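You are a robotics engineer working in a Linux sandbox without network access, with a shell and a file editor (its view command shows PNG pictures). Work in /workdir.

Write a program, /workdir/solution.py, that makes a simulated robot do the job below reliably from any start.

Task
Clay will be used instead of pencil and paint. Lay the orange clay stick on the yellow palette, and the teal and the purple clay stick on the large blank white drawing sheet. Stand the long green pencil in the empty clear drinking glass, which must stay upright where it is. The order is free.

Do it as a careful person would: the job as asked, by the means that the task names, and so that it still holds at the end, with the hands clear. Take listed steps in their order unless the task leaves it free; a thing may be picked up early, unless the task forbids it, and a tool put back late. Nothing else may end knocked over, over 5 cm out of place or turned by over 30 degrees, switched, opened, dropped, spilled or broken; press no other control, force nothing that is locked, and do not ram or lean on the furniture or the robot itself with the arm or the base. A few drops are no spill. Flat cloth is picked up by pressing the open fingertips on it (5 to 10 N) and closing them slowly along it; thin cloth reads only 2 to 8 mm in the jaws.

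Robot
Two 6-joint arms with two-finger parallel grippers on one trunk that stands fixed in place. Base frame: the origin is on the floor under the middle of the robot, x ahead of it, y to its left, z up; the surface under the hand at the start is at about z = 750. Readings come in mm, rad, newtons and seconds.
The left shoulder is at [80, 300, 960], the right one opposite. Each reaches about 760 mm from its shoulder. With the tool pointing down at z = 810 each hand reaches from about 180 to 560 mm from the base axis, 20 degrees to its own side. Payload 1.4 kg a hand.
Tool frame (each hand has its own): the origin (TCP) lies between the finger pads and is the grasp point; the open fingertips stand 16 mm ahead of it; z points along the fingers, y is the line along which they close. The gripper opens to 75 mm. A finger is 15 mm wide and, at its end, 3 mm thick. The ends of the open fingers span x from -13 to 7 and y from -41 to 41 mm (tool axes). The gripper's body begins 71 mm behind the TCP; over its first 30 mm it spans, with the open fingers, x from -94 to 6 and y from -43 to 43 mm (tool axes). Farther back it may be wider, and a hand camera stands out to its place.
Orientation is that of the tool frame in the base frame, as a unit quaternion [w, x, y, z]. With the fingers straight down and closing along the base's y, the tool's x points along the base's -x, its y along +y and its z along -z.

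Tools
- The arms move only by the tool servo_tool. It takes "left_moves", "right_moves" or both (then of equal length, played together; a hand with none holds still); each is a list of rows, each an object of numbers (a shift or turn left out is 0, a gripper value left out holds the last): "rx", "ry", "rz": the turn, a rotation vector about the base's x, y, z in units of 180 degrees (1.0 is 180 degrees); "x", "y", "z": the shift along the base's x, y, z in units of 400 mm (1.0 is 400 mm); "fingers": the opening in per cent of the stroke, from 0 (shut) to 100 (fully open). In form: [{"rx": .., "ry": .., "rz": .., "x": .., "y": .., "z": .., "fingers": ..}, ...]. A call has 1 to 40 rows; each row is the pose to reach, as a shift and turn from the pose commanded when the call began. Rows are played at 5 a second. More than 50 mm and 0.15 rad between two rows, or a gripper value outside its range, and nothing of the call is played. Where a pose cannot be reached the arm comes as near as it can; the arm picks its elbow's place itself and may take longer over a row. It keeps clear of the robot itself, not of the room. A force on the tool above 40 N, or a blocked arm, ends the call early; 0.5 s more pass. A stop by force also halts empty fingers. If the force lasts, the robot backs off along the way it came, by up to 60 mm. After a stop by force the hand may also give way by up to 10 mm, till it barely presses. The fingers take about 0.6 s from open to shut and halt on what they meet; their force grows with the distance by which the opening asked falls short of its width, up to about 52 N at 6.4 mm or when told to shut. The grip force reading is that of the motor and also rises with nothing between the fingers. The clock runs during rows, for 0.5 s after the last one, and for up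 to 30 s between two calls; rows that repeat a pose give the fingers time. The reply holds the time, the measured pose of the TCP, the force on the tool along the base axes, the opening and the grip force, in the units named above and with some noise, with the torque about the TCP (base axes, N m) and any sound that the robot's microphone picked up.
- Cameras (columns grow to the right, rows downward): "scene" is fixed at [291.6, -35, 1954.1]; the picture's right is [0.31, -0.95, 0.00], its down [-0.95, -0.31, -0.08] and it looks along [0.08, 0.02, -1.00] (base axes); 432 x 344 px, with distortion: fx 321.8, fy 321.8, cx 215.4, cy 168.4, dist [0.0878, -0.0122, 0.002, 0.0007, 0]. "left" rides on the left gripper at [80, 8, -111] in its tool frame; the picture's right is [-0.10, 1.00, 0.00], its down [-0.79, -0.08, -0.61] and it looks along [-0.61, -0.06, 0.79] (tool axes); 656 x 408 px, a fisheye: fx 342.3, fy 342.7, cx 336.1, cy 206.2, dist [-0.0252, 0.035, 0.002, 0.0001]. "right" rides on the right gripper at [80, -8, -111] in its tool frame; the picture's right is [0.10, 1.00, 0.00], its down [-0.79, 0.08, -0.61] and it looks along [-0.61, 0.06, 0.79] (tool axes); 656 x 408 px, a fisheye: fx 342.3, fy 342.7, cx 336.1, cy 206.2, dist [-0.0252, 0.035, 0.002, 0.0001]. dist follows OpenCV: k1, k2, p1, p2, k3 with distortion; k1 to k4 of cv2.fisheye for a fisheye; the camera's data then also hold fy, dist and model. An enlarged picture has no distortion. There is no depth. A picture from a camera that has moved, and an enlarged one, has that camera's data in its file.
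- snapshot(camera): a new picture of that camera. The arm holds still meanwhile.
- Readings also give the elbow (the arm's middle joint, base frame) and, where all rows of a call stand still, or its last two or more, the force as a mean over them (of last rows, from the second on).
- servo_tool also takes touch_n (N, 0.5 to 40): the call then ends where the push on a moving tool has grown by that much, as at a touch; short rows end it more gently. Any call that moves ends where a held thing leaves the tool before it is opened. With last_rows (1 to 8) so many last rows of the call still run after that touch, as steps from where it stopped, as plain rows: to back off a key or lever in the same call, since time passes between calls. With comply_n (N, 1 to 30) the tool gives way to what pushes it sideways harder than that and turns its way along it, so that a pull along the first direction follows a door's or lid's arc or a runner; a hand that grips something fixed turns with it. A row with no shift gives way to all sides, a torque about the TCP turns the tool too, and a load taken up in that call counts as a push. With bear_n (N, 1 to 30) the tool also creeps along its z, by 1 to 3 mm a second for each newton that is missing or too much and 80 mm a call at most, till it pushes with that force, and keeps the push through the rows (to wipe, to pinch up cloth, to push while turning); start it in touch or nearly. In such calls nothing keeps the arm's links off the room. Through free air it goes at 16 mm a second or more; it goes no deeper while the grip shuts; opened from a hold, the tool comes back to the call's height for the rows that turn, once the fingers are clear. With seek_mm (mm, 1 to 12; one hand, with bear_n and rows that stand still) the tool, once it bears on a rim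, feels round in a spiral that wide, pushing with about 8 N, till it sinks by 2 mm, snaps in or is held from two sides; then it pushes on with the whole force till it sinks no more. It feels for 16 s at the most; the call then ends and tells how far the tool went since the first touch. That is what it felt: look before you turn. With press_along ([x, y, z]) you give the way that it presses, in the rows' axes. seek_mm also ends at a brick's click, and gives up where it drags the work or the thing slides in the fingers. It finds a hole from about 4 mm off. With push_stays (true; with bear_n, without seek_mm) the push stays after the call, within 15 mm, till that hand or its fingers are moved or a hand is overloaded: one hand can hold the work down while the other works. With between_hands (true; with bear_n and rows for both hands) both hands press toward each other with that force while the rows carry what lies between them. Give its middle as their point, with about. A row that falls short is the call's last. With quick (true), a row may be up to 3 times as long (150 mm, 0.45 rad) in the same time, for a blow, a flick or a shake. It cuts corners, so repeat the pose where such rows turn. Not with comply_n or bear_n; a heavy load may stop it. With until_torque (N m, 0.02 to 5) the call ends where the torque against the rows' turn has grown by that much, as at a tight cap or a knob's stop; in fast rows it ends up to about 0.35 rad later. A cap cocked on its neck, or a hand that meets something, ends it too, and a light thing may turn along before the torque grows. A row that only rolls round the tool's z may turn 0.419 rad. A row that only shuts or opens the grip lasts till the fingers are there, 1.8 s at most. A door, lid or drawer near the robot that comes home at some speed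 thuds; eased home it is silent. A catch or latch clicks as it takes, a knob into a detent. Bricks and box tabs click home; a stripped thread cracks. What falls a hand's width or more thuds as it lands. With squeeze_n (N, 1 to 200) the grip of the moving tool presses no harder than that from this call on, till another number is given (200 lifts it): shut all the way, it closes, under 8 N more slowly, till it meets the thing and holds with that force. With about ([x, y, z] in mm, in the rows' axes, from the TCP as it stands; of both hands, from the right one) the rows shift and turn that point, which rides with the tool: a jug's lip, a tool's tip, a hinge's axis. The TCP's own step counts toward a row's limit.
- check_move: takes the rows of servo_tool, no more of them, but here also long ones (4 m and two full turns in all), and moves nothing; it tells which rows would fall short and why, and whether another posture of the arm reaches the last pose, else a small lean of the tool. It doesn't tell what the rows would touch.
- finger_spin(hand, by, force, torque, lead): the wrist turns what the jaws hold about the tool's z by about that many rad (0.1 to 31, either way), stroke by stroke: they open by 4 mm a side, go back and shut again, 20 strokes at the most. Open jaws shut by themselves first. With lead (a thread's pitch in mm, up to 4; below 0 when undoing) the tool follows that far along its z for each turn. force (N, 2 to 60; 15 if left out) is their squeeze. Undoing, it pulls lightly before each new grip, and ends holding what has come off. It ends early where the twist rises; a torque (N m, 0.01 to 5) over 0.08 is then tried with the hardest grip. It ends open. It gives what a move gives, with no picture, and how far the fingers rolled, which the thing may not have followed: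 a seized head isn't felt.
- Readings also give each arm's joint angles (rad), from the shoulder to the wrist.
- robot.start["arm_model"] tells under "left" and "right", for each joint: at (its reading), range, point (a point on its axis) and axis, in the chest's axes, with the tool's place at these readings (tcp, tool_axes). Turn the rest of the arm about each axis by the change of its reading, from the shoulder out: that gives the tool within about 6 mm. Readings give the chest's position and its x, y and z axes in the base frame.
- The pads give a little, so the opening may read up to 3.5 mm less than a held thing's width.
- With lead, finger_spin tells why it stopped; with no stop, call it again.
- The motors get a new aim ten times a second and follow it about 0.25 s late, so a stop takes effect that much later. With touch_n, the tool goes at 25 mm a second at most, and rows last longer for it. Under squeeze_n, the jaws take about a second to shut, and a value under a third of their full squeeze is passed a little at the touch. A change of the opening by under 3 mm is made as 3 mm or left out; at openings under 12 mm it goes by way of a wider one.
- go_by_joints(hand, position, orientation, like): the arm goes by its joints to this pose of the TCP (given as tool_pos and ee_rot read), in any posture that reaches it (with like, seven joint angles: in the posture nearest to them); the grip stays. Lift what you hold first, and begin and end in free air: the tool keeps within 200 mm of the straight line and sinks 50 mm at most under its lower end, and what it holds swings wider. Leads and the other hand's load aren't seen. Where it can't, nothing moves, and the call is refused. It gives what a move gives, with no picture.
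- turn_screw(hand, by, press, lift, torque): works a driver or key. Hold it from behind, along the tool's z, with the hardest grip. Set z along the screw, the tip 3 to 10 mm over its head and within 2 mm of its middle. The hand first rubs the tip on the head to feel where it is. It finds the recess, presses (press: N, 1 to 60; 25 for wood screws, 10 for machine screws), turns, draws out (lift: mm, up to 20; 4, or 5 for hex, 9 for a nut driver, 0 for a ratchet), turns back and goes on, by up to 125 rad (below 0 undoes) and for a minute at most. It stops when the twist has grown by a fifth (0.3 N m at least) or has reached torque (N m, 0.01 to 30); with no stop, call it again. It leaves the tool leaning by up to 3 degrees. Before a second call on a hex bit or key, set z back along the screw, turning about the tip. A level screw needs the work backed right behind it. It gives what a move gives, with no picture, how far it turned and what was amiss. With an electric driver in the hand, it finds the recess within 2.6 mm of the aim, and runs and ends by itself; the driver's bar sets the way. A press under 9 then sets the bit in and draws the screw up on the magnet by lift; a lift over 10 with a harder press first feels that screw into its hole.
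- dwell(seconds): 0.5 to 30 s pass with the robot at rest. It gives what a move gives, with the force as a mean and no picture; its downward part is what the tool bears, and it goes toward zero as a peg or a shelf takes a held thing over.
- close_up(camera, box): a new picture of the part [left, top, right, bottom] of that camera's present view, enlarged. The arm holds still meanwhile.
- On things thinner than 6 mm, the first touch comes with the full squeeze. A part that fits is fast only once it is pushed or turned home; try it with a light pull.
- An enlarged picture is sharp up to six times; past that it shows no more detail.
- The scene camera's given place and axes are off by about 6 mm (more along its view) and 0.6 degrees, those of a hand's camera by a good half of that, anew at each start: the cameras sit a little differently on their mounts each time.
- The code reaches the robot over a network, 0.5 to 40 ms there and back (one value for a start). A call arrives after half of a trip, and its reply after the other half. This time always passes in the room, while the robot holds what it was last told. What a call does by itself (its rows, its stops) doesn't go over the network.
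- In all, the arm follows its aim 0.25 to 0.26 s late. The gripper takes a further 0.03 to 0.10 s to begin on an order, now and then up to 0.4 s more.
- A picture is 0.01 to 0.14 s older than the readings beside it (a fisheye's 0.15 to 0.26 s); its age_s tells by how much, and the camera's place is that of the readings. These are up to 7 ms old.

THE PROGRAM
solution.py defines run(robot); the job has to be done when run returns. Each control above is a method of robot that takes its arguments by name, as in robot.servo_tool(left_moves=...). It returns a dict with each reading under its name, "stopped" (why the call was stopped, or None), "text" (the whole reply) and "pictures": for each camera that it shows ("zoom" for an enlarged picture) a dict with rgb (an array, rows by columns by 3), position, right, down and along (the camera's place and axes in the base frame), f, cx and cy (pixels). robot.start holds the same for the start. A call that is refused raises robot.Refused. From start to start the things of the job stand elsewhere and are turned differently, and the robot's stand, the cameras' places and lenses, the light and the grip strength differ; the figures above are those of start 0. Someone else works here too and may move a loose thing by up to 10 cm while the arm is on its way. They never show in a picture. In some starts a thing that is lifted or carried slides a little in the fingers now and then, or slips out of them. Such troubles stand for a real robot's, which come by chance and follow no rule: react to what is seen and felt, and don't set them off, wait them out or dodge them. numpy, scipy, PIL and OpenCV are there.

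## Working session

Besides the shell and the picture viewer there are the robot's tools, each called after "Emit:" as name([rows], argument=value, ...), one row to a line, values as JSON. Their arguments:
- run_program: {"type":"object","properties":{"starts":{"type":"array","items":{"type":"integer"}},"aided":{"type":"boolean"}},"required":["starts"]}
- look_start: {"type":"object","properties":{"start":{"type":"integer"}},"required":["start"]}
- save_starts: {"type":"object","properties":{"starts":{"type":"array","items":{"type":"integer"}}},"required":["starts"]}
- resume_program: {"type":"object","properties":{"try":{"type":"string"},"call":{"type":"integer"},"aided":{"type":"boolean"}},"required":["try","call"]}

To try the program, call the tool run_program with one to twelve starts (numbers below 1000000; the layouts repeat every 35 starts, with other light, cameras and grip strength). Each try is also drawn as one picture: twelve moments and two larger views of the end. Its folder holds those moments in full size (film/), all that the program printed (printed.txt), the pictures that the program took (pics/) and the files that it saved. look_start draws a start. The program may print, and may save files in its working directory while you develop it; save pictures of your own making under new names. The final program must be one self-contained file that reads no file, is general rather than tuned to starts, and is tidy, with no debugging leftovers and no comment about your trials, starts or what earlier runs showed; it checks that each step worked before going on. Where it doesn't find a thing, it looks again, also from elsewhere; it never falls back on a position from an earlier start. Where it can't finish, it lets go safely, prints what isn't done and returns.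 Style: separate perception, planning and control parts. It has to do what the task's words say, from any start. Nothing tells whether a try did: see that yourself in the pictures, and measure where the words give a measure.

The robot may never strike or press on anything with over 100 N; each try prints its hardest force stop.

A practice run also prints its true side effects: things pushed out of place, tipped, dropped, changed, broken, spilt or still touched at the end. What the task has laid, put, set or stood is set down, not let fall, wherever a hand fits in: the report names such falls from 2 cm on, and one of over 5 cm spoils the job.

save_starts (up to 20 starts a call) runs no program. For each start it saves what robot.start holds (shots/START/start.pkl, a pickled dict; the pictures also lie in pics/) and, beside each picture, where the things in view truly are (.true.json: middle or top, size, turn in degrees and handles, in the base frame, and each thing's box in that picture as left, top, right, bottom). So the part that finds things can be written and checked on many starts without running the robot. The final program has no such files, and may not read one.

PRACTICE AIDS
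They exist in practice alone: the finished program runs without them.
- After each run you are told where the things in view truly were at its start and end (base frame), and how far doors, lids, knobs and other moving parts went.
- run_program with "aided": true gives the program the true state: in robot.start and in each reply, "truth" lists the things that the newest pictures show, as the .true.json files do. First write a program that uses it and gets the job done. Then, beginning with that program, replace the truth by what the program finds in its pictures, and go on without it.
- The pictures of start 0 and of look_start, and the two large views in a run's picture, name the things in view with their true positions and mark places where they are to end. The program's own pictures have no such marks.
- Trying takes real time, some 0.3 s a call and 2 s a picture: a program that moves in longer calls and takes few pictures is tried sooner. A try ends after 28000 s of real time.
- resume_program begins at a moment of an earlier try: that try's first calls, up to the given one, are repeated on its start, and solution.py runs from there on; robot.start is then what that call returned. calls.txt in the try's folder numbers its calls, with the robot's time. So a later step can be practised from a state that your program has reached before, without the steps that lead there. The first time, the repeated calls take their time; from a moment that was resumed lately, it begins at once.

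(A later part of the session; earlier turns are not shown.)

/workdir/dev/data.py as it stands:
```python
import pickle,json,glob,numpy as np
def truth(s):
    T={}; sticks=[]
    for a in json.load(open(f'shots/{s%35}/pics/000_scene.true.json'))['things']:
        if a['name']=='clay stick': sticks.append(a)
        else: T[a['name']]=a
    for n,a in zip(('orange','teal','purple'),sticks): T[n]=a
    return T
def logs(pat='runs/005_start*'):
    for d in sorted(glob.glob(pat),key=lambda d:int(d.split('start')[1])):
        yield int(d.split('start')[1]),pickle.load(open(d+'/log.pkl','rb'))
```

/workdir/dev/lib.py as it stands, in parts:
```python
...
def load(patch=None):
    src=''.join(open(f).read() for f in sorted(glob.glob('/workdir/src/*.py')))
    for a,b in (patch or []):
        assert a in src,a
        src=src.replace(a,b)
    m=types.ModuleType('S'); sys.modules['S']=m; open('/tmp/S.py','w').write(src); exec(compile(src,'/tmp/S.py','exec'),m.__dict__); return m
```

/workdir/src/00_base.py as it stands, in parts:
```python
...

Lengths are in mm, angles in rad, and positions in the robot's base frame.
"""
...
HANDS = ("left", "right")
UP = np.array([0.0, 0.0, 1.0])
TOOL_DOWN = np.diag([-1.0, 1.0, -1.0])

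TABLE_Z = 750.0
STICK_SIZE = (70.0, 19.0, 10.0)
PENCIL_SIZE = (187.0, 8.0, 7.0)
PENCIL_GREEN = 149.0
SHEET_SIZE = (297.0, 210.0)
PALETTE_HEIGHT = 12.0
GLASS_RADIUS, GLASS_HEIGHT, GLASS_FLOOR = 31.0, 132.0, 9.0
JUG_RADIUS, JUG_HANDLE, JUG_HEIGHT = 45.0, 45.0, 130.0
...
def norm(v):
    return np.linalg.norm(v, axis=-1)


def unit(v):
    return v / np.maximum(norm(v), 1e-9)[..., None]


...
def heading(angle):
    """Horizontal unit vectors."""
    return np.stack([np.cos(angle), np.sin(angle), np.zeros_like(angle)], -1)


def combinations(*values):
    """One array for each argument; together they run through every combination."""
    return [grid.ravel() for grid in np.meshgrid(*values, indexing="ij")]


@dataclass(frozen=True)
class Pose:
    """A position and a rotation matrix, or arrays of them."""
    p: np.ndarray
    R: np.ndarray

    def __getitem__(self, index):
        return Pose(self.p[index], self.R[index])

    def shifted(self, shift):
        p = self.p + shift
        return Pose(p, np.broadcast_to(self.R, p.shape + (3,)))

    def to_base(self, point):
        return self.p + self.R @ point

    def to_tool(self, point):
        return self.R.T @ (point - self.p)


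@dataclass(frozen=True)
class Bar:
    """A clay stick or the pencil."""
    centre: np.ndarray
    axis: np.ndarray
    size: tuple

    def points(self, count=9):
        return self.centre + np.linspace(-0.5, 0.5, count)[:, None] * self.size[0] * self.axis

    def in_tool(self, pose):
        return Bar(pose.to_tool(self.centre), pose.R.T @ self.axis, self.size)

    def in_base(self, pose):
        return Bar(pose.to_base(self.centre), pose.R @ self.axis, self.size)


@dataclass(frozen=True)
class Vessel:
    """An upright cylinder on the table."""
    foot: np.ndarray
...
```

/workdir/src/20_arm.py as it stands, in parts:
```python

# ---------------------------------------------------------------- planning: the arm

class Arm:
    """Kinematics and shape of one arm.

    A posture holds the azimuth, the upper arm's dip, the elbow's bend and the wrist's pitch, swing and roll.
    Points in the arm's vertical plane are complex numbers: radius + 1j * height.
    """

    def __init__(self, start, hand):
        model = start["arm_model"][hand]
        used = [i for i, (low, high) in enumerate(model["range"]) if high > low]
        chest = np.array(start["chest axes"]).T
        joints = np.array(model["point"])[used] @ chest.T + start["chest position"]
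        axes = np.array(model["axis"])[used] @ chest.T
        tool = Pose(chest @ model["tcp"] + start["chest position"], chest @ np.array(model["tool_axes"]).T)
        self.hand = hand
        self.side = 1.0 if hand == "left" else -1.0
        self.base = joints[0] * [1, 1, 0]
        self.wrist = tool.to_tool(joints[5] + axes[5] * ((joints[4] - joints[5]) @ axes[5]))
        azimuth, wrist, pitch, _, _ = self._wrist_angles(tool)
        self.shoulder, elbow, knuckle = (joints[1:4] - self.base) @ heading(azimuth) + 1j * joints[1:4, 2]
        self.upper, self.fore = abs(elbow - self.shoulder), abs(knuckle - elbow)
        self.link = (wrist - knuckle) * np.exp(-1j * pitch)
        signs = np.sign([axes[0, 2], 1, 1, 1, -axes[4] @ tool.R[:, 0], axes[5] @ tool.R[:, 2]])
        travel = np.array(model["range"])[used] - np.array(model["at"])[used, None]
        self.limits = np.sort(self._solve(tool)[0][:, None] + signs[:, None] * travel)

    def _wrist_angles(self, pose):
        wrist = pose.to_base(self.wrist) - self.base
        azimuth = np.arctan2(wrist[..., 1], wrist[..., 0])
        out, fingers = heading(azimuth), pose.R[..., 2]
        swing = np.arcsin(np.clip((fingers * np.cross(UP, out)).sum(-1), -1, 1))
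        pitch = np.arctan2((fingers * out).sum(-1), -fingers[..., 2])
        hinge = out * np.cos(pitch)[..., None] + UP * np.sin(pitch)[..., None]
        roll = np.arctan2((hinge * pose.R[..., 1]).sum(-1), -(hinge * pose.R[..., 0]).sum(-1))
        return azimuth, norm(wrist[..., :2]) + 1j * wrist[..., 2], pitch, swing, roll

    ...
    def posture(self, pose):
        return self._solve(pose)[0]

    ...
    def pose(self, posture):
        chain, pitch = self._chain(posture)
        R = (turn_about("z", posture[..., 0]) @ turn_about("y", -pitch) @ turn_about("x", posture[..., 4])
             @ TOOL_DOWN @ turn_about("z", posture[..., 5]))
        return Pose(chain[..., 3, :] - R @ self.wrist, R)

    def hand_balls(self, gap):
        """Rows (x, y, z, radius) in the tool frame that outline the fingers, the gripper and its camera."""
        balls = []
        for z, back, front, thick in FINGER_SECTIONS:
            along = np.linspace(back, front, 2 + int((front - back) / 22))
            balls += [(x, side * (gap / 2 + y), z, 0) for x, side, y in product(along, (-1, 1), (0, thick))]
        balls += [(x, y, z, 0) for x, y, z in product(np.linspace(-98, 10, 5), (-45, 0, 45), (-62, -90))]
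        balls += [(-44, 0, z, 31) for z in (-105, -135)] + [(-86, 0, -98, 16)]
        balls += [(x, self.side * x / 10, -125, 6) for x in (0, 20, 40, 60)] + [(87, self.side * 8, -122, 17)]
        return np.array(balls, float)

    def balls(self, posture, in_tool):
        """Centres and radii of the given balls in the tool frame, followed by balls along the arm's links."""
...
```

View /workdir/viz/a.png

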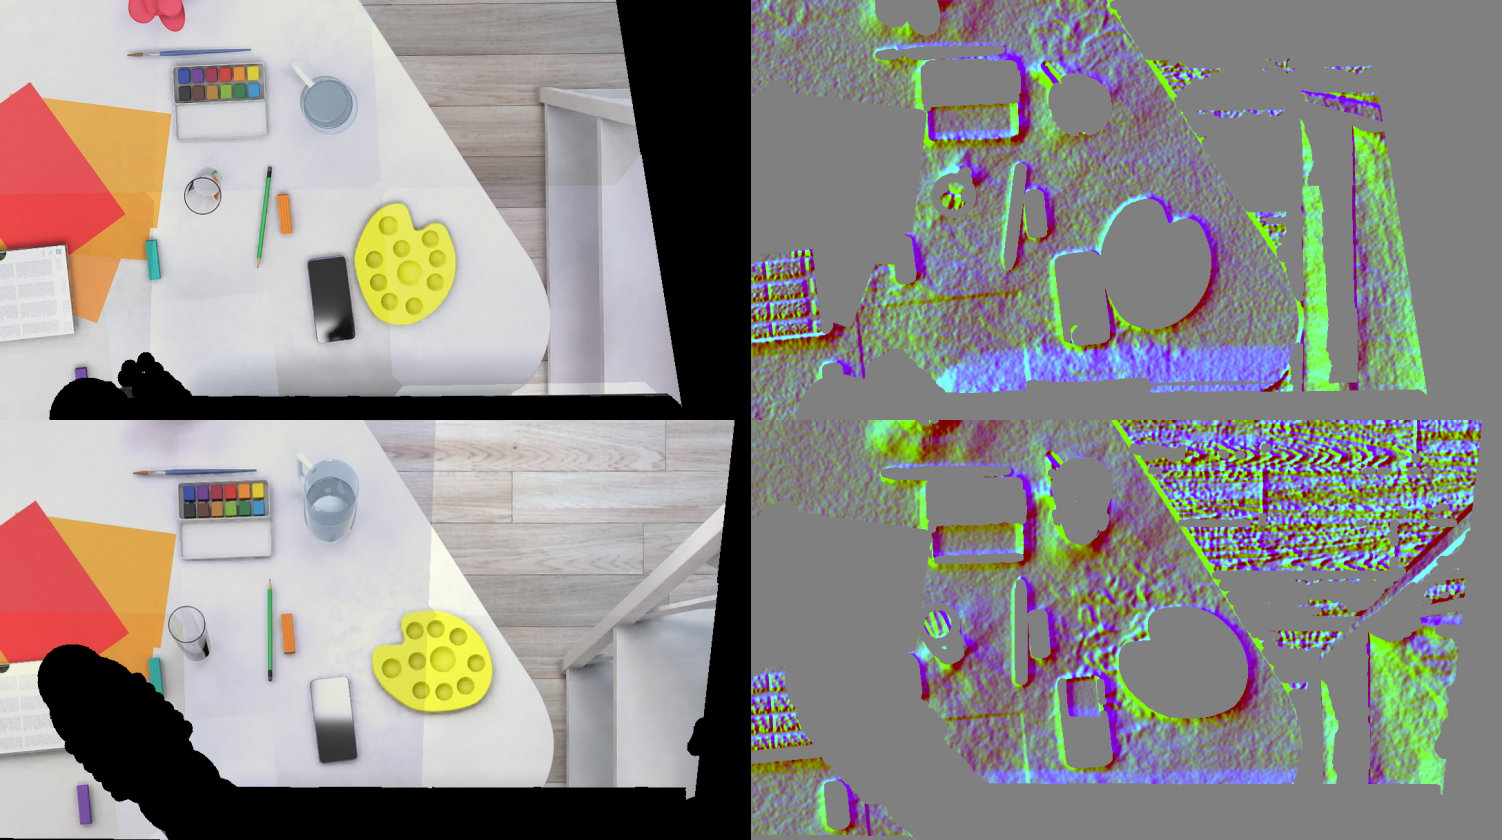

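```bash
cd /workdir && rm src/19_consts.py && python - <<'E'
s=open('src/00_base.py').read()
s=s.replace('''TABLE_Z = 750.0
''','''FULL_OPENING = 75.0
PLATE = np.array([[-70.0, -415.0, 825.0], [170.0, 415.0, 893.0]])

TABLE_Z = 750.0
''')
s=s.replace('''TOOL_DOWN = np.diag([-1.0, 1.0, -1.0])

''','''TOOL_DOWN = np.diag([-1.0, 1.0, -1.0])
''')
s=s.replace('''UP = np.array([0.0, 0.0, 1.0])
''','''UP = np.array([0.0, 0.0, 1.0])
LEVEL = np.array([1.0, 1.0, 0.0])
''')
s=s.replace('''def combinations(''','''def azimuth_of(v):
    return np.arctan2(v[..., 1], v[..., 0])


def beyond(*excess):
    """The signed distance from a shape, given how far a point lies outside it in perpendicular directions."""
    excess = np.stack(np.broadcast_arrays(*excess), -1)
    return norm(np.maximum(excess, 0)) + np.minimum(excess.max(-1), 0)


def combinations(''')
s=s[:s.index('@dataclass(frozen=True)\nclass Bar')]+'''@dataclass(frozen=True)
class Bar:
    """A clay stick or the pencil; its size is length, width and height."""
    centre: np.ndarray
    axis: np.ndarray
    size: tuple

    def at(self, along):
        return self.centre + np.multiply.outer(along, self.axis)

    def points(self, count=9):
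        return self.at(np.linspace(-0.5, 0.5, count) * self.size[0])

    def distance(self, points):
        """The level distance from a bar that lies flat."""
        offsets = points - self.centre
        return beyond(abs(offsets @ self.axis) - self.size[0] / 2,
                      abs(offsets @ np.cross(UP, self.axis)) - self.size[1] / 2)

    def shifted(self, shift):
        return replace(self, centre=self.centre + shift)

    def facing(self, direction):
        return self if self.axis @ direction >= 0 else replace(self, axis=-self.axis)

    def in_tool(self, pose):
        return Bar(pose.to_tool(self.centre), pose.R.T @ self.axis, self.size)

    def in_base(self, pose):
        return Bar(pose.to_base(self.centre), pose.R @ self.axis, self.size)


@dataclass(frozen=True)
class Vessel:
    """An upright cylinder."""
    foot: np.ndarray
    radius: float
    height: float

    @property
    def rim(self):
        return self.foot + self.height * UP

    def rim_points(self, count=16):
        return self.rim + self.radius * heading(np.arange(count) * 2 * np.pi / count)

    def distance(self, points):
        return beyond(norm((points - self.foot)[..., :2]) - self.radius, points[..., 2] - self.rim[2])

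    def shifted(self, shift):
        return replace(self, foot=self.foot + shift)


@dataclass(frozen=True)
class Grid:
    """Square cells on a level plane. Rows run along x, columns along y."""
    corner: np.ndarray
    step: float

    def point(self, index):
        return self.corner + self.step * np.asarray(index, float) @ np.eye(3)[:2]

    def sample(self, layer, points):
        index = np.clip(np.round((points - self.corner)[..., :2] / self.step), 0, np.array(layer.shape) - 1).astype(int)
        return layer[index[..., 0], index[..., 1]]


@dataclass(frozen=True)
class Area:
    """A level surface; depth holds each cell's distance from its edge, negative outside."""
    grid: Grid
    depth: np.ndarray

    @property
    def z(self):
        return self.grid.corner[2]

    @property
    def middle(self):
        return self.grid.point(np.argwhere(self.depth >= self.depth.max() - 2).mean(0))

    def margin(self, points):
        return self.grid.sample(self.depth, points)

    def deep_points(self, spacing, depth):
        stride = max(int(spacing / self.grid.step), 1)
        return self.grid.point(np.argwhere(self.depth[::stride, ::stride] >= depth) * stride)

    def shifted(self, shift):
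        return replace(self, grid=Grid(self.grid.corner + shift, self.grid.step))
'''
open('src/00_base.py','w').write(s)

s=open('src/20_arm.py').read()
s=s.replace('''# ---------------------------------------------------------------- planning: the arm

''','''# ---------------------------------------------------------------- planning: the arm

# Cuts through a finger in the tool frame: z, lowest x, highest x, thickness.
FINGER_SECTIONS = ((16, -13, 7, 3), (0, -22, 7, 7), (-16, -34, 8, 12), (-32, -46, 8, 18), (-46, -86, 9, 25),
                   (-60, -88, 10, 30))
FINGERTIP = np.array([[-13.0, 0.0, 16.0], [7.0, 0.0, 16.0]])
PINCH = np.array([-3.0, 0.0, 11.0])
# Balls along the arm: link, share of its length, radius.
ARM_BALLS = ([(0, share, 45) for share in (0.4, 0.6, 0.8)] + [(1, 0.0, 55)]
             + [(1, share, 42) for share in (0.2, 0.4, 0.6, 0.8)]
             + [(2, 0.0, 48), (2, 0.5, 45), (3, 0.0, 38), (3, 0.5, 36), (3, 1.0, 36)])
# A few balls (x, y, z, radius) that enclose the whole hand.
HAND_HULL = np.array([[-10, 0, -15, 58], [-44, 0, -70, 85], [-44, 0, -130, 45], [20, 0, -125, 30], [80, 0, -122, 35]])


''')
s=s.replace("joints[0] * [1, 1, 0]","joints[0] * LEVEL").replace("np.arctan2(wrist[..., 1], wrist[..., 0])","azimuth_of(wrist)")
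s=s.replace('''    def hand_balls(self, gap):
        """Rows (x, y, z, radius) in the tool frame that outline the fingers, the gripper and its camera."""
''','''    def hand_balls(self, gap, load=None):
        """Rows (x, y, z, radius) in the tool frame that outline the hand, its camera and a bar that it holds."""
''').replace('''        return np.array(balls, float)
''','''        if load:
            balls += [(*point, load.size[2] / 2) for point in load.points(int(load.size[0] / 12))]
        return np.array(balls, float)
''')
open('src/20_arm.py','w').write(s)
E
cat > src/10_perception.py <<'E'


# ---------------------------------------------------------------- perception

# Lowest and highest hue in degrees, and lowest saturation, once the table is made white.
COLOURS = {"orange": (10, 42, 0.5), "teal": (160, 200, 0.38), "purple": (248, 295, 0.3),
           "green": (105, 158, 0.3), "yellow": (48, 75, 0.35)}
SHEET_SLOPE = 0.002


class Picture:
    """A white-balanced camera picture with its geometry and a mask of what the robot itself hides."""

    def __init__(self, data, shift=0.0):
        self.position = np.array(data["position"], float) + shift
        self.axes = np.array([data["right"], data["down"], data["along"]], float)
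        self.focal = np.array([data["f"], data.get("fy", data["f"])])
        self.middle = np.array([data["cx"], data["cy"]])
        self.fisheye = data.get("model") == "fisheye"
        self.dist = np.array(data.get("dist", np.zeros(5)), float)
        rgb = np.asarray(data["rgb"], np.float32)
        lightness = rgb.min(2)
        white = np.median(rgb[lightness >= np.percentile(lightness, 75)], 0)
        self.rgb = rgb / np.maximum(white, 1)
        self.size = np.array(rgb.shape[1::-1])
        self.hidden = np.zeros(rgb.shape[:2], np.uint8)

    def project(self, points):
        local = (points - self.position) @ self.axes.T
        k = self.dist
        if self.fisheye:
            angle = np.arctan2(norm(local[..., :2]), local[..., 2])[..., None]
            flat = unit(local[..., :2]) * angle * np.polyval([*k[::-1], 1], angle ** 2)
        else:
            flat = local[..., :2] / np.maximum(local[..., 2:], 1e-3)
            square = np.minimum((flat ** 2).sum(-1, keepdims=True), 2.0)
            skew = k[[3, 2]]
            flat = flat * (np.polyval([k[4], k[1], k[0], 1], square) + 2 * (flat @ skew)[..., None]) + square * skew
        return np.clip(self.middle + self.focal * flat, -1e4, 1e4)

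    def shows(self, points, border=0):
        pixels = self.project(points)
        return ((pixels >= border) & (pixels <= self.size - 1 - border)).all(-1)

    def box_at(self, pixel, zoom):
        """The part of the picture round that pixel, as close_up takes it."""
        size = self.size / zoom
        low = np.clip(pixel - size / 2, 0, self.size - size)
        return [int(v) for v in (*low, *(low + size))]

    def hide_balls(self, centres, radii):
        sizes = radii * self.focal[0] / np.maximum((centres - self.position) @ self.axes[2], 50)
        for pixel, size in zip(self.project(centres), sizes):
            cv2.circle(self.hidden, (int(pixel[0]), int(pixel[1])), int(size), 1, -1)

    def outline(self, points):
        hull = cv2.convexHull(self.project(points).astype(np.int32))
        return cv2.fillConvexPoly(np.zeros_like(self.hidden), hull, 1)

    def hide_gripper(self, parts):
        """Hide the dark pixels on and near the given convex parts."""
        near = cv2.dilate(np.max([self.outline(part) for part in parts], 0), np.ones((31, 31), np.uint8))
        smooth = cv2.blur(self.rgb, (3, 3))
        dark = (smooth.max(2) < 0.6) & (np.ptp(smooth, axis=2) < 0.14)
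        self.hidden |= cv2.dilate(near & dark, np.ones((5, 5), np.uint8))


def colour_mask(rgb, colour):
    low, high, saturation = COLOURS[colour]
    hue, sat, value = cv2.split(cv2.cvtColor(rgb, cv2.COLOR_RGB2HSV))
    return (hue > low) & (hue < high) & (sat > saturation) & (value > 0.25)


def disc(radius):
    return cv2.getStructuringElement(cv2.MORPH_ELLIPSE, (2 * int(round(radius)) + 1,) * 2)


def blank_mask(rgb):
    """Where the surface is as white as the table or the sheet."""
    smooth = cv2.blur(rgb, (3, 3))
    return (smooth.min(2) > 0.72) & (np.ptp(smooth, axis=2) < 0.12)


def onto_plane(camera, points, z):
    """Where the camera's rays through the points meet a level plane."""
    return camera + (points - camera) * (z - camera[2]) / (points[..., 2:] - camera[2])


class TopView:
    """A level plane seen from above, pieced together from pictures."""

    def __init__(self, low, high, z, step):
        self.grid, self.step = Grid(np.array([low[0], low[1], z], float), step), step
        self.shape = tuple(np.ceil((np.array(high[:2]) - low[:2]) / step).astype(int))
        self.rgb = np.ones(self.shape + (3,), np.float32)
        self.slope = np.zeros(self.shape + (2,), np.float32)
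        self.weight = np.zeros(self.shape, np.float32)

    @classmethod
    def around(cls, point, half, step, picture):
        view = cls(point - half, point + half, point[2], step)
        view.add(picture)
        return view

    @property
    def seen(self):
        return self.weight > 0

    def sees(self, points):
        return self.grid.sample(self.seen, points)

    def points(self, mask):
        return self.grid.point(np.argwhere(mask))

    def mask(self, colour):
        return colour_mask(self.rgb, colour) & self.seen

    def add(self, picture):
        """Take over the cells that lie nearer to the middle of this picture than of the earlier ones."""
        cells = np.moveaxis(np.indices(self.shape), 0, -1)
        shown = cells[::8, ::8][picture.shows(self.grid.point(cells[::8, ::8]))]
        if not len(shown):
            return
        window = tuple(slice(max(low - 8, 0), high + 9) for low, high in zip(shown.min(0), shown.max(0)))
        pixels = picture.project(self.grid.point(cells[window])).astype(np.float32)
        rgb = cv2.remap(picture.rgb, pixels, None, cv2.INTER_LINEAR, borderMode=cv2.BORDER_REPLICATE)
        clear = cv2.remap(1 - picture.hidden, pixels, None, cv2.INTER_NEAREST) > 0
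        inside = np.minimum(pixels, picture.size - 1 - pixels).min(-1)
        weight = np.minimum(cv2.distanceTransform(clear.astype(np.uint8), cv2.DIST_L2, 3), inside - 1)
        better = weight > self.weight[window]
        self.rgb[window][better], self.weight[window][better] = rgb[better], weight[better]
        self.slope[window][better] = self._faint_slope(rgb, weight > 0)[better]

    def _faint_slope(self, rgb, valid):
        """The relative change of brightness per mm on white surfaces, zero elsewhere."""
        light = cv2.GaussianBlur(np.log(rgb[..., :2].mean(2) + 0.01), (0, 0), 2.0 / self.step)
        plain = cv2.erode((blank_mask(rgb) & valid).astype(np.uint8), disc(6 / self.step))
        return np.stack(np.gradient(light, self.step), -1) * plain[..., None]


def bar_kernel(length, width, angle, step):
    """Weights for the inside of a turned rectangle and for a band round it."""
    half = int((length / 2 + 12) / step)
    offsets = Grid(np.array([-half, -half, 0]) * step, step).point(np.moveaxis(np.indices((2 * half + 1,) * 2), 0, -1))
    distance = Bar(np.zeros(3), heading(angle), (length, width)).distance(offsets)
    return [(part / part.sum()).astype(np.float32) for part in (distance <= 0, (distance > 4) & (distance < 10))]


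def match_bar(mask, seen, length, width, angle, step):
    """Score and cell of the rectangle that the mask fills best and overflows least."""
    inside, band = bar_kernel(length, width, angle, step)
    filled = mask.astype(np.float32)
    evidence = filled - 0.5 * (seen & ~mask).astype(np.float32)
    score = (cv2.filter2D(evidence, -1, inside, borderType=cv2.BORDER_CONSTANT)
             - cv2.filter2D(filled, -1, 1.5 * band, borderType=cv2.BORDER_CONSTANT))
    return score.max(), np.array(np.unravel_index(score.argmax(), score.shape))


def main_axis(points):
    return np.linalg.eigh(np.cov(points.T))[1][:, -1]


def coloured_length(size):
    return PENCIL_GREEN if size == PENCIL_SIZE else size[0]


def find_bar(view, colour, least_score=0.5, near=None):
    """The stick of that colour, lying flat or on edge, or the pencil for green."""
    sizes = [PENCIL_SIZE] if colour == "green" else [STICK_SIZE, STICK_ON_EDGE]
    length, mask = coloured_length(sizes[0]), view.mask(colour)
    labels, _ = ndimage.label(cv2.dilate(mask.astype(np.uint8), disc(2 / view.step)))
    best, pad = (least_score, None), int(0.6 * length / view.step)
    for label, box in enumerate(ndimage.find_objects(labels), 1):
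        cells = np.argwhere((labels[box] == label) & mask[box])
        if not 0.2 < len(cells) * view.step ** 2 / (length * sizes[0][1]) < 5:
            continue
        window = tuple(slice(max(side.start - pad, 0), side.stop + pad) for side in box)
        angles = azimuth_of(main_axis(cells)) + np.radians([0, 1.5, -1.5, 4, -4, 8, -8, 15, -15, 25, -25, 40, -40])
        for size, angle in product(sizes, angles):
            score, cell = match_bar(mask[window], view.seen[window], length, size[1], angle, view.step)
            if score > best[0]:
                best = (score, Bar(view.grid.point(cell + [side.start for side in window]), heading(angle), size))
    return best[1] and fit_bar(view, view.points(mask), best[1], near)


def fit_bar(view, points, rough, near):
    """The bar that fits the coloured points, placed by its visible ends, or by the one nearest to a given point."""
    length = coloured_length(rough.size)
    points = points[replace(rough, size=(1.1 * length, rough.size[1])).distance(points) < 5]
    centre, axis = points.mean(0), main_axis(points)
    ends = [centre + sign * axis * np.percentile(sign * (points - centre) @ axis, 99.5) for sign in (1, -1)]
    ends = [end for end in ends if view.sees(end + 6 * unit(end - centre))]
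    if ends and near is not None:
        ends = [min(ends, key=lambda end: norm(end - near))]
    if ends:
        centre = np.mean([end - unit(end - centre) * length / 2 for end in ends], 0)
    return Bar(centre, axis, rough.size)


def find_pencil_end(picture, pencil):
    """The lower end of the green of a pencil that is held roughly as given, its axis pointing down."""
    expected = pencil.at(PENCIL_GREEN / 2)
    view = TopView.around(expected, 110, 0.7, picture)
    mask = view.mask("green")
    shaft = onto_plane(picture.position, pencil.at(np.linspace(-0.5, 0.5, 12) * PENCIL_GREEN), expected[2])
    labels, count = ndimage.label(cv2.dilate(mask.astype(np.uint8), disc(1.5 / view.step)))
    blobs = [view.points((labels == label) & mask) for label in range(1, count + 1)]
    blobs = [blob for blob in blobs if len(blob) * view.step ** 2 > 30]
    if not blobs:
        return None
    blob = min(blobs, key=lambda points: norm(points[:, None] - shaft).min(1).mean() - np.sqrt(len(points)) * view.step)
    along = (blob - shaft[0]) @ unit(blob.mean(0) - shaft[0] + shaft[-1] - shaft[0])
    end = blob[along > np.percentile(along, 99) - 0.8 * PENCIL_SIZE[1]].mean(0)
    return end if norm(end - expected) < 60 else None


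def pencil_stands_in(view, glass):
    """Whether green leans over the glass's rim, and reaches no farther out than a pencil that stands in it."""
    mask = view.mask("green")
    labels, _ = ndimage.label(cv2.dilate(mask.astype(np.uint8), disc(5 / view.step)))
    touching = np.unique(view.grid.sample(labels, glass.rim_points(64)))
    distances = norm(view.points(mask & np.isin(labels, touching[touching > 0])) - glass.rim)
    return len(distances) * view.step ** 2 > 60 and distances.max() < 3 * glass.radius


def area_of(view, mask, z):
    mask = np.pad(mask > 0, 1)
    depth = (ndimage.distance_transform_edt(mask) - ndimage.distance_transform_edt(~mask))[1:-1, 1:-1]
    return Area(Grid(view.grid.corner * LEVEL + z * UP, view.step), depth * view.step)


def find_palette(view):
    yellow = cv2.morphologyEx(view.mask("yellow").astype(np.uint8), cv2.MORPH_CLOSE, disc(3 / view.step))
    labels, count = ndimage.label(yellow)
    if not count:
        return None
    mask = (labels == 1 + np.bincount(labels.ravel())[1:].argmax()).astype(np.uint8)
    mask = ndimage.binary_fill_holes(cv2.morphologyEx(mask, cv2.MORPH_CLOSE, disc(13 / view.step)))
    palette = area_of(view, mask, TABLE_Z + PALETTE_HEIGHT)
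    return palette if palette.depth.max() > 55 else None


def find_clutter(view):
    """Low things that a fingertip should not come down on: the palette and whatever is large and dark."""
    solid = ((view.rgb.max(2) < 0.5) & view.seen) | view.mask("yellow")
    return area_of(view, cv2.morphologyEx(solid.astype(np.uint8), cv2.MORPH_OPEN, disc(8 / view.step)), TABLE_Z)


def ridges(layer, axis, apart=3):
    """How far each cell rises above both its neighbours along that axis."""
    return np.maximum(layer - np.maximum(np.maximum(np.roll(layer, apart, axis), np.roll(layer, -apart, axis)), 0), 0)


def sheet_scores(slope, marked, allowed, angle, step):
    """For sheets turned by the angle: how well the edges stand out, on a grid turned likewise, and its mapping."""
    side = int(np.hypot(*marked.shape))
    along, across = heading(angle)[:2], heading(angle + np.pi / 2)[:2]
    mapping = np.column_stack([along, across, (np.array(marked.shape) - 1) / 2 - (along + across) * (side - 1) / 2])

    def turned(layer, box, outside=0.0):
        layer = cv2.warpAffine(layer.astype(np.float32), mapping[::-1][:, [1, 0, 2]], (side, side),
                               flags=cv2.INTER_LINEAR | cv2.WARP_INVERSE_MAP, borderValue=outside)
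        return cv2.blur(layer, box[::-1])

    length, width = (int(round(size / step / 2)) for size in SHEET_SIZE)
    ends = turned(np.clip(slope @ along / SHEET_SLOPE, -1, 1), (2, 2 * width))
    sides = turned(np.clip(slope @ across / SHEET_SLOPE, -1, 1), (2 * length, 2))
    edges = np.stack([np.roll(ridges(ends, 0), length, 0), np.roll(ridges(-ends, 0), -length, 0),
                      np.roll(ridges(sides, 1), width, 1), np.roll(ridges(-sides, 1), -width, 1)])
    clutter = turned(marked, (2 * length, 2 * width), outside=1.0)
    score = (edges.sum(0) - 0.7 * edges.max(0)) / 3.3 - np.maximum(clutter - 0.08, 0)
    return score * turned(allowed, (1, 1)), mapping


def find_sheet(view, among, least_score=0.16):
    """The blank rectangle of the sheet's size, not far from the given point, that is brighter than the table."""
    grid = Grid(view.grid.corner * LEVEL + TABLE_Z * UP, 2 * view.step)
    slope, marked = cv2.blur(view.slope, (3, 3))[::2, ::2], (view.seen & ~blank_mask(view.rgb))[::2, ::2]
    points = grid.point(np.moveaxis(np.indices(marked.shape), 0, -1))
    allowed = norm((points - among) * LEVEL) < 380
    best = (least_score, None)
    for angle in np.radians(np.arange(0, 180, 1.5)):
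        scores, mapping = sheet_scores(slope, marked, allowed, angle, grid.step)
        cell = np.unravel_index(scores.argmax(), scores.shape)
        if scores[cell] > best[0]:
            best = (scores[cell], Bar(grid.point(mapping @ [*cell, 1]), heading(angle), SHEET_SIZE))
    return best[1] and Area(grid, -best[1].distance(points))


def find_glass(view, least_score=0.55):
    """The glass, whose rim shows as a thin dark ring in a top view at the rim's height."""
    light = view.rgb.mean(2)
    around = cv2.morphologyEx(light, cv2.MORPH_CLOSE, disc(3.5 / view.step))
    line = np.clip((1 - light / np.maximum(around, 0.4)) / 0.25, 0, 1) * view.seen
    half = int((GLASS_RADIUS + 12) / view.step)
    radii = np.hypot(*np.mgrid[-half:half + 1, -half:half + 1]) * view.step
    best = (least_score, None)
    for radius in GLASS_RADIUS + np.array([-3.0, -2.0, -1.0, 0.0, 1.0]):
        ring = np.clip(1.2 - abs(radii - radius) / max(view.step, 1.0), 0, 1).astype(np.float32)
        beside = (abs(abs(radii - radius) - 6) < 2).astype(np.float32)
        score = cv2.filter2D(line, -1, ring / ring.sum() - beside / beside.sum(), borderType=cv2.BORDER_CONSTANT)
        score /= np.maximum(cv2.filter2D(view.seen.astype(np.float32), -1, ring / ring.sum()), 0.5)
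        rim = view.grid.point(np.unravel_index(score.argmax(), score.shape))
        if score.max() > best[0]:
            best = (score.max(), Vessel(rim - GLASS_HEIGHT * UP, GLASS_RADIUS, GLASS_HEIGHT))
    return best[1]


def find_jugs(view, camera):
    """Things of bluish glass. Their outline is centred on the point at half their height."""
    red, green, blue = cv2.split(cv2.GaussianBlur(view.rgb, (0, 0), 2 / view.step))
    tinted = (green > 1.035 * red) & (blue > 1.035 * red) & (red > 0.7 * green) & (red > 0.35) & view.seen
    solid = ndimage.binary_fill_holes(cv2.morphologyEx(tinted.astype(np.uint8), cv2.MORPH_CLOSE, disc(5 / view.step)))
    labels, count = ndimage.label(cv2.morphologyEx(solid.astype(np.uint8), cv2.MORPH_OPEN, disc(22 / view.step)))
    middles = [onto_plane(camera, view.points(labels == label).mean(0), TABLE_Z + JUG_HEIGHT / 2)
               for label in range(1, count + 1)]
    return [Vessel(middle - JUG_HEIGHT / 2 * UP, JUG_RADIUS + JUG_HANDLE, JUG_HEIGHT) for middle in middles]


@dataclass(frozen=True)
class Scene:
    """What is known of the table. Bars go by their colour; things that were not found are left out."""
    bars: dict
    areas: dict
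    glass: Vessel
    jugs: list
    clutter: Area
    pencil_stands: bool

    @classmethod
    def read(cls, table, rims, camera):
        """From top views at the heights of the bars and of the glass's rim."""
        glass = find_glass(rims)
        stands = bool(glass) and pencil_stands_in(rims, glass)
        bars = {colour: find_bar(table, colour) for colour in GOALS if not (stands and colour == "green")}
        scene = cls({colour: bar for colour, bar in bars.items() if bar}, {}, glass,
                    find_jugs(table, camera), find_clutter(table), stands)
        among = scene.landmarks().mean(0) if scene.bars or glass else table.points(table.seen).mean(0)
        areas = {"palette": find_palette(table), "sheet": find_sheet(table, among)}
        return replace(scene, areas={name: area for name, area in areas.items() if area})

    def landmarks(self):
        points = [bar.centre for bar in self.bars.values()] + [area.middle for area in self.areas.values()]
        return np.reshape(points + ([self.glass.foot] if self.glass else []), (-1, 3))

    def vessels(self):
        """The tall things, the glass with room for a pencil that leans out of it."""
        if not self.glass:
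            return self.jugs
        if self.pencil_stands:
            return [*self.jugs, Vessel(self.glass.foot, 1.8 * GLASS_RADIUS, GLASS_FLOOR + PENCIL_SIZE[0])]
        return [*self.jugs, self.glass]

    def has_goal(self, colour):
        return bool(self.glass) if colour == "green" else GOALS[colour] in self.areas

    def is_done(self, colour):
        if colour == "green":
            return self.pencil_stands
        if colour not in self.bars or not self.has_goal(colour):
            return False
        return self.areas[GOALS[colour]].margin(self.bars[colour].points()).min() > STICK_SIZE[1] / 2

    def gap_to_others(self, points, colour):
        """The level distance from the other bars and from the edges of low clutter."""
        gaps = [bar.distance(points) for other, bar in self.bars.items() if other != colour]
        return np.min([abs(self.clutter.margin(points)), *gaps], 0)

    def shifted(self, shift):
        return Scene({colour: bar.shifted(shift) for colour, bar in self.bars.items()},
                     {name: area.shifted(shift) for name, area in self.areas.items()},
                     self.glass and self.glass.shifted(shift), [jug.shifted(shift) for jug in self.jugs],
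                     self.clutter.shifted(shift), self.pencil_stands)
E
python - <<'E'
s=open('/workdir/src/00_base.py').read()
s=s.replace('''TABLE_Z = 750.0
STICK_SIZE = (70.0, 19.0, 10.0)
''','''GOALS = {"orange": "palette", "teal": "sheet", "purple": "sheet", "green": "glass"}
TABLE_Z = 750.0
STICK_SIZE = (70.0, 19.0, 10.0)
STICK_ON_EDGE = (70.0, 10.0, 19.0)
''')
open('/workdir/src/00_base.py','w').write(s)
E
cat > dev/t_scene.py <<'E'
import sys,time; sys.path.insert(0,'dev')
from data import *; from show import tile; import lib,cv2
S=lib.load([("    return best[1]","    SC.append(round(float(best[0]),2))\n    return best[1]")]); S.SC=[]
from kin import pose
for s,L in logs():
    T=truth(s); start=L[0][1]; A={h:S.Arm(start,h) for h in S.HANDS}; t0=time.time()
    lo,hi=(100,-600),(860,760)
    V=S.TopView(lo,hi,755,1.25); Rm=S.TopView(lo,hi,882,1.25)
    for t,r,st in L:
        if t=='tile':
            p=S.Picture(r['pictures']['zoom'])
            for h,a in A.items():
                c,rad=a.balls(a.posture(S.Pose(*pose(st,h))),a.hand_balls(75)); p.hide_balls(c,rad+14)
            p.hidden|=p.outline(np.array(list(S.product((-70,175),(-420,420),(825,893))),float))
            V.add(p); Rm.add(p)
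    t1=time.time(); S.SC.clear(); o=[]
    sc=S.Scene.read(V,Rm,p.position)
    for n,k in (('orange','orange'),('teal','teal'),('purple','purple'),('green','pencil')):
        b=sc.bars.get(n); o.append(f"{n[:2]}{np.round(b.centre-T[k]['centre'])[:2]}{b.size[1]:.0f}" if b else n[:2]+' -')
    for n,f in(('paint palette','palette'),('drawing sheet','sheet')):
        a=sc.areas.get(f); o.append(f"{n[:2]}{np.round(a.middle-T[n]['centre'])[:2]}" if a else n[:2]+' -')
    g=sc.glass; o.append(f"gl{np.round(g.foot-T['water glass']['centre'])[:2]}" if g else 'gl -')
    print(s,' '.join(o),len(sc.jugs),sc.pencil_stands,S.SC,np.round(np.diff([t0,t1,time.time()]),1))
E
python dev/t_scene.py; python - <<'E'
import pickle,numpy as np
P=np.array([pickle.load(open(f'/workdir/shots/{s}/start.pkl','rb'))['pictures']['scene']['position'] for s in range(35)]); print(np.round(P[:,:]).astype(int).tolist())
E
```

```text
1 or[ 12. -13.]19 te[ 12. -13.]19 pu - gr[ 11. -13.]8 pa[ 15. -35.] dr[ 11. -15.] gl[ 11. -12.] 1 False [0.77, 0.99, 0.97, 0.5, 0.96, 0.41] [1.1 2.3]
2 or[ 2. -3.]19 te[ 4. -2.]19 pu[5. 0.]19 gr[ 3. -3.]8 pa[ 11. -22.] dr[2. 1.] gl[ 3. -4.] 1 False [0.76, 1.0, 1.0, 1.0, 0.98, 0.55] [0.7 2.1]
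5 or[-7. -0.]19 te[-8.  1.]19 pu[-9.  1.]19 gr[-8. -0.]8 pa[-21.  10.] dr[-10.   2.] gl[-6.  1.] 1 False [0.85, 0.99, 0.98, 1.0, 0.93, 0.65] [0.6 2.2]
7 or[5. 6.]19 te[4. 6.]19 pu[3. 5.]19 gr[5. 7.]8 pa[23. -6.] dr[3. 7.] gl[4. 7.] 1 False [0.81, 0.96, 1.0, 1.0, 0.9, 0.66] [0.8 2.1]
10 or[-7. -2.]19 te[-6. -0.]19 pu[-8.  3.]19 gr[-7. -2.]8 pa[ -6. -23.] dr[-7.  0.] gl[-6. -2.] 1 False [0.71, 0.96, 0.99, 1.0, 0.91, 0.52] [0.6 2.2]
12 or[7. 2.]19 te[5. 2.]19 pu[3. 1.]19 gr[7. 3.]8 pa[-10.  -6.] dr[4. 2.] gl[8. 2.] 1 False [0.84, 1.0, 0.99, 1.0, 0.89, 0.49] [0.8 2.2]
18 or[-12.  -6.]19 te[-11.  -6.]19 pu[-9. -7.]19 gr[-11.  -7.]8 pa[-20. -25.] dr[-9. -4.] gl[-11.  -6.] 1 False [0.79, 0.98, 0.96, 0.98, 0.78, 0.61] [1.  2.1]
22 or[-8.  4.]19 te[-11.   2.]19 pu - gr[-8.  4.]8 pa[-24.   4.] dr[-9.  0.] gl[-9.  4.] 1 False [0.8, 0.99, 0.99, 0.5, 0.93, 0.33] [0.6 2. ]
24 or[5. 8.]19 te[1. 8.]19 pu - gr[4. 6.]8 pa[  7. -15.] dr[1. 3.] gl[ 3. 10.] 1 False [0.79, 0.99, 0.99, 0.5, 0.88, 0.23] [0.6 1.9]
29 or[-21.  -8.]19 te[-18.  -7.]19 pu[-17.  -2.]19 gr[-21.  -7.]8 pa[-16. -30.] dr[-16.  -0.] gl[-18.  -7.] 1 False [0.74, 1.0, 1.0, 1.0, 0.96, 0.46] [0.8 2.1]
31 or[21.  5.]19 te[20.  5.]19 pu[18.  5.]19 gr[20.  4.]8 pa[41.  6.] dr[21.  6.] gl[19.  5.] 1 False [0.81, 1.0, 0.99, 0.99, 0.87, 0.56] [0.5 2.2]
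34 or[-7. -2.]19 te[-7. -4.]19 pu[-6. -3.]19 gr[-8. -2.]8 pa[-12. -21.] dr[-9. -1.] gl[-8. -2.] 2 False [0.87, 0.97, 0.82, 1.0, 0.77, 0.23] [0.6 2. ]
[[292, -35, 1954], [461, 435, 2259], [121, -68, 1861], [484, 187, 1900], [30, 38, 1846], [414, 197, 2283], [506, -129, 1927], [83, 12, 1921], [289, 146, 1927], [250, -37, 1918], [807, -50, 1862], [506, -251, 2285], [160, 172, 1890], [342, 125, 1940], [598, -524, 2207], [307, -292, 1899], [295, 1, 1927], [239, -429, 2242], [532, 78, 1957], [291, 144, 1897], [669, 57, 1905], [500, -228, 1924], [806, 279, 2211], [6, -16, 1898], [560, 234, 2286], [394, 43, 1959], [316, 33, 1911], [443, -339, 2276], [215, -97, 1886], [565, 250, 1846], [57, 135, 1842], [347, 125, 1941], [354, -294, 1937], [275, -26, 1908], [-10, 210, 2271]]
```

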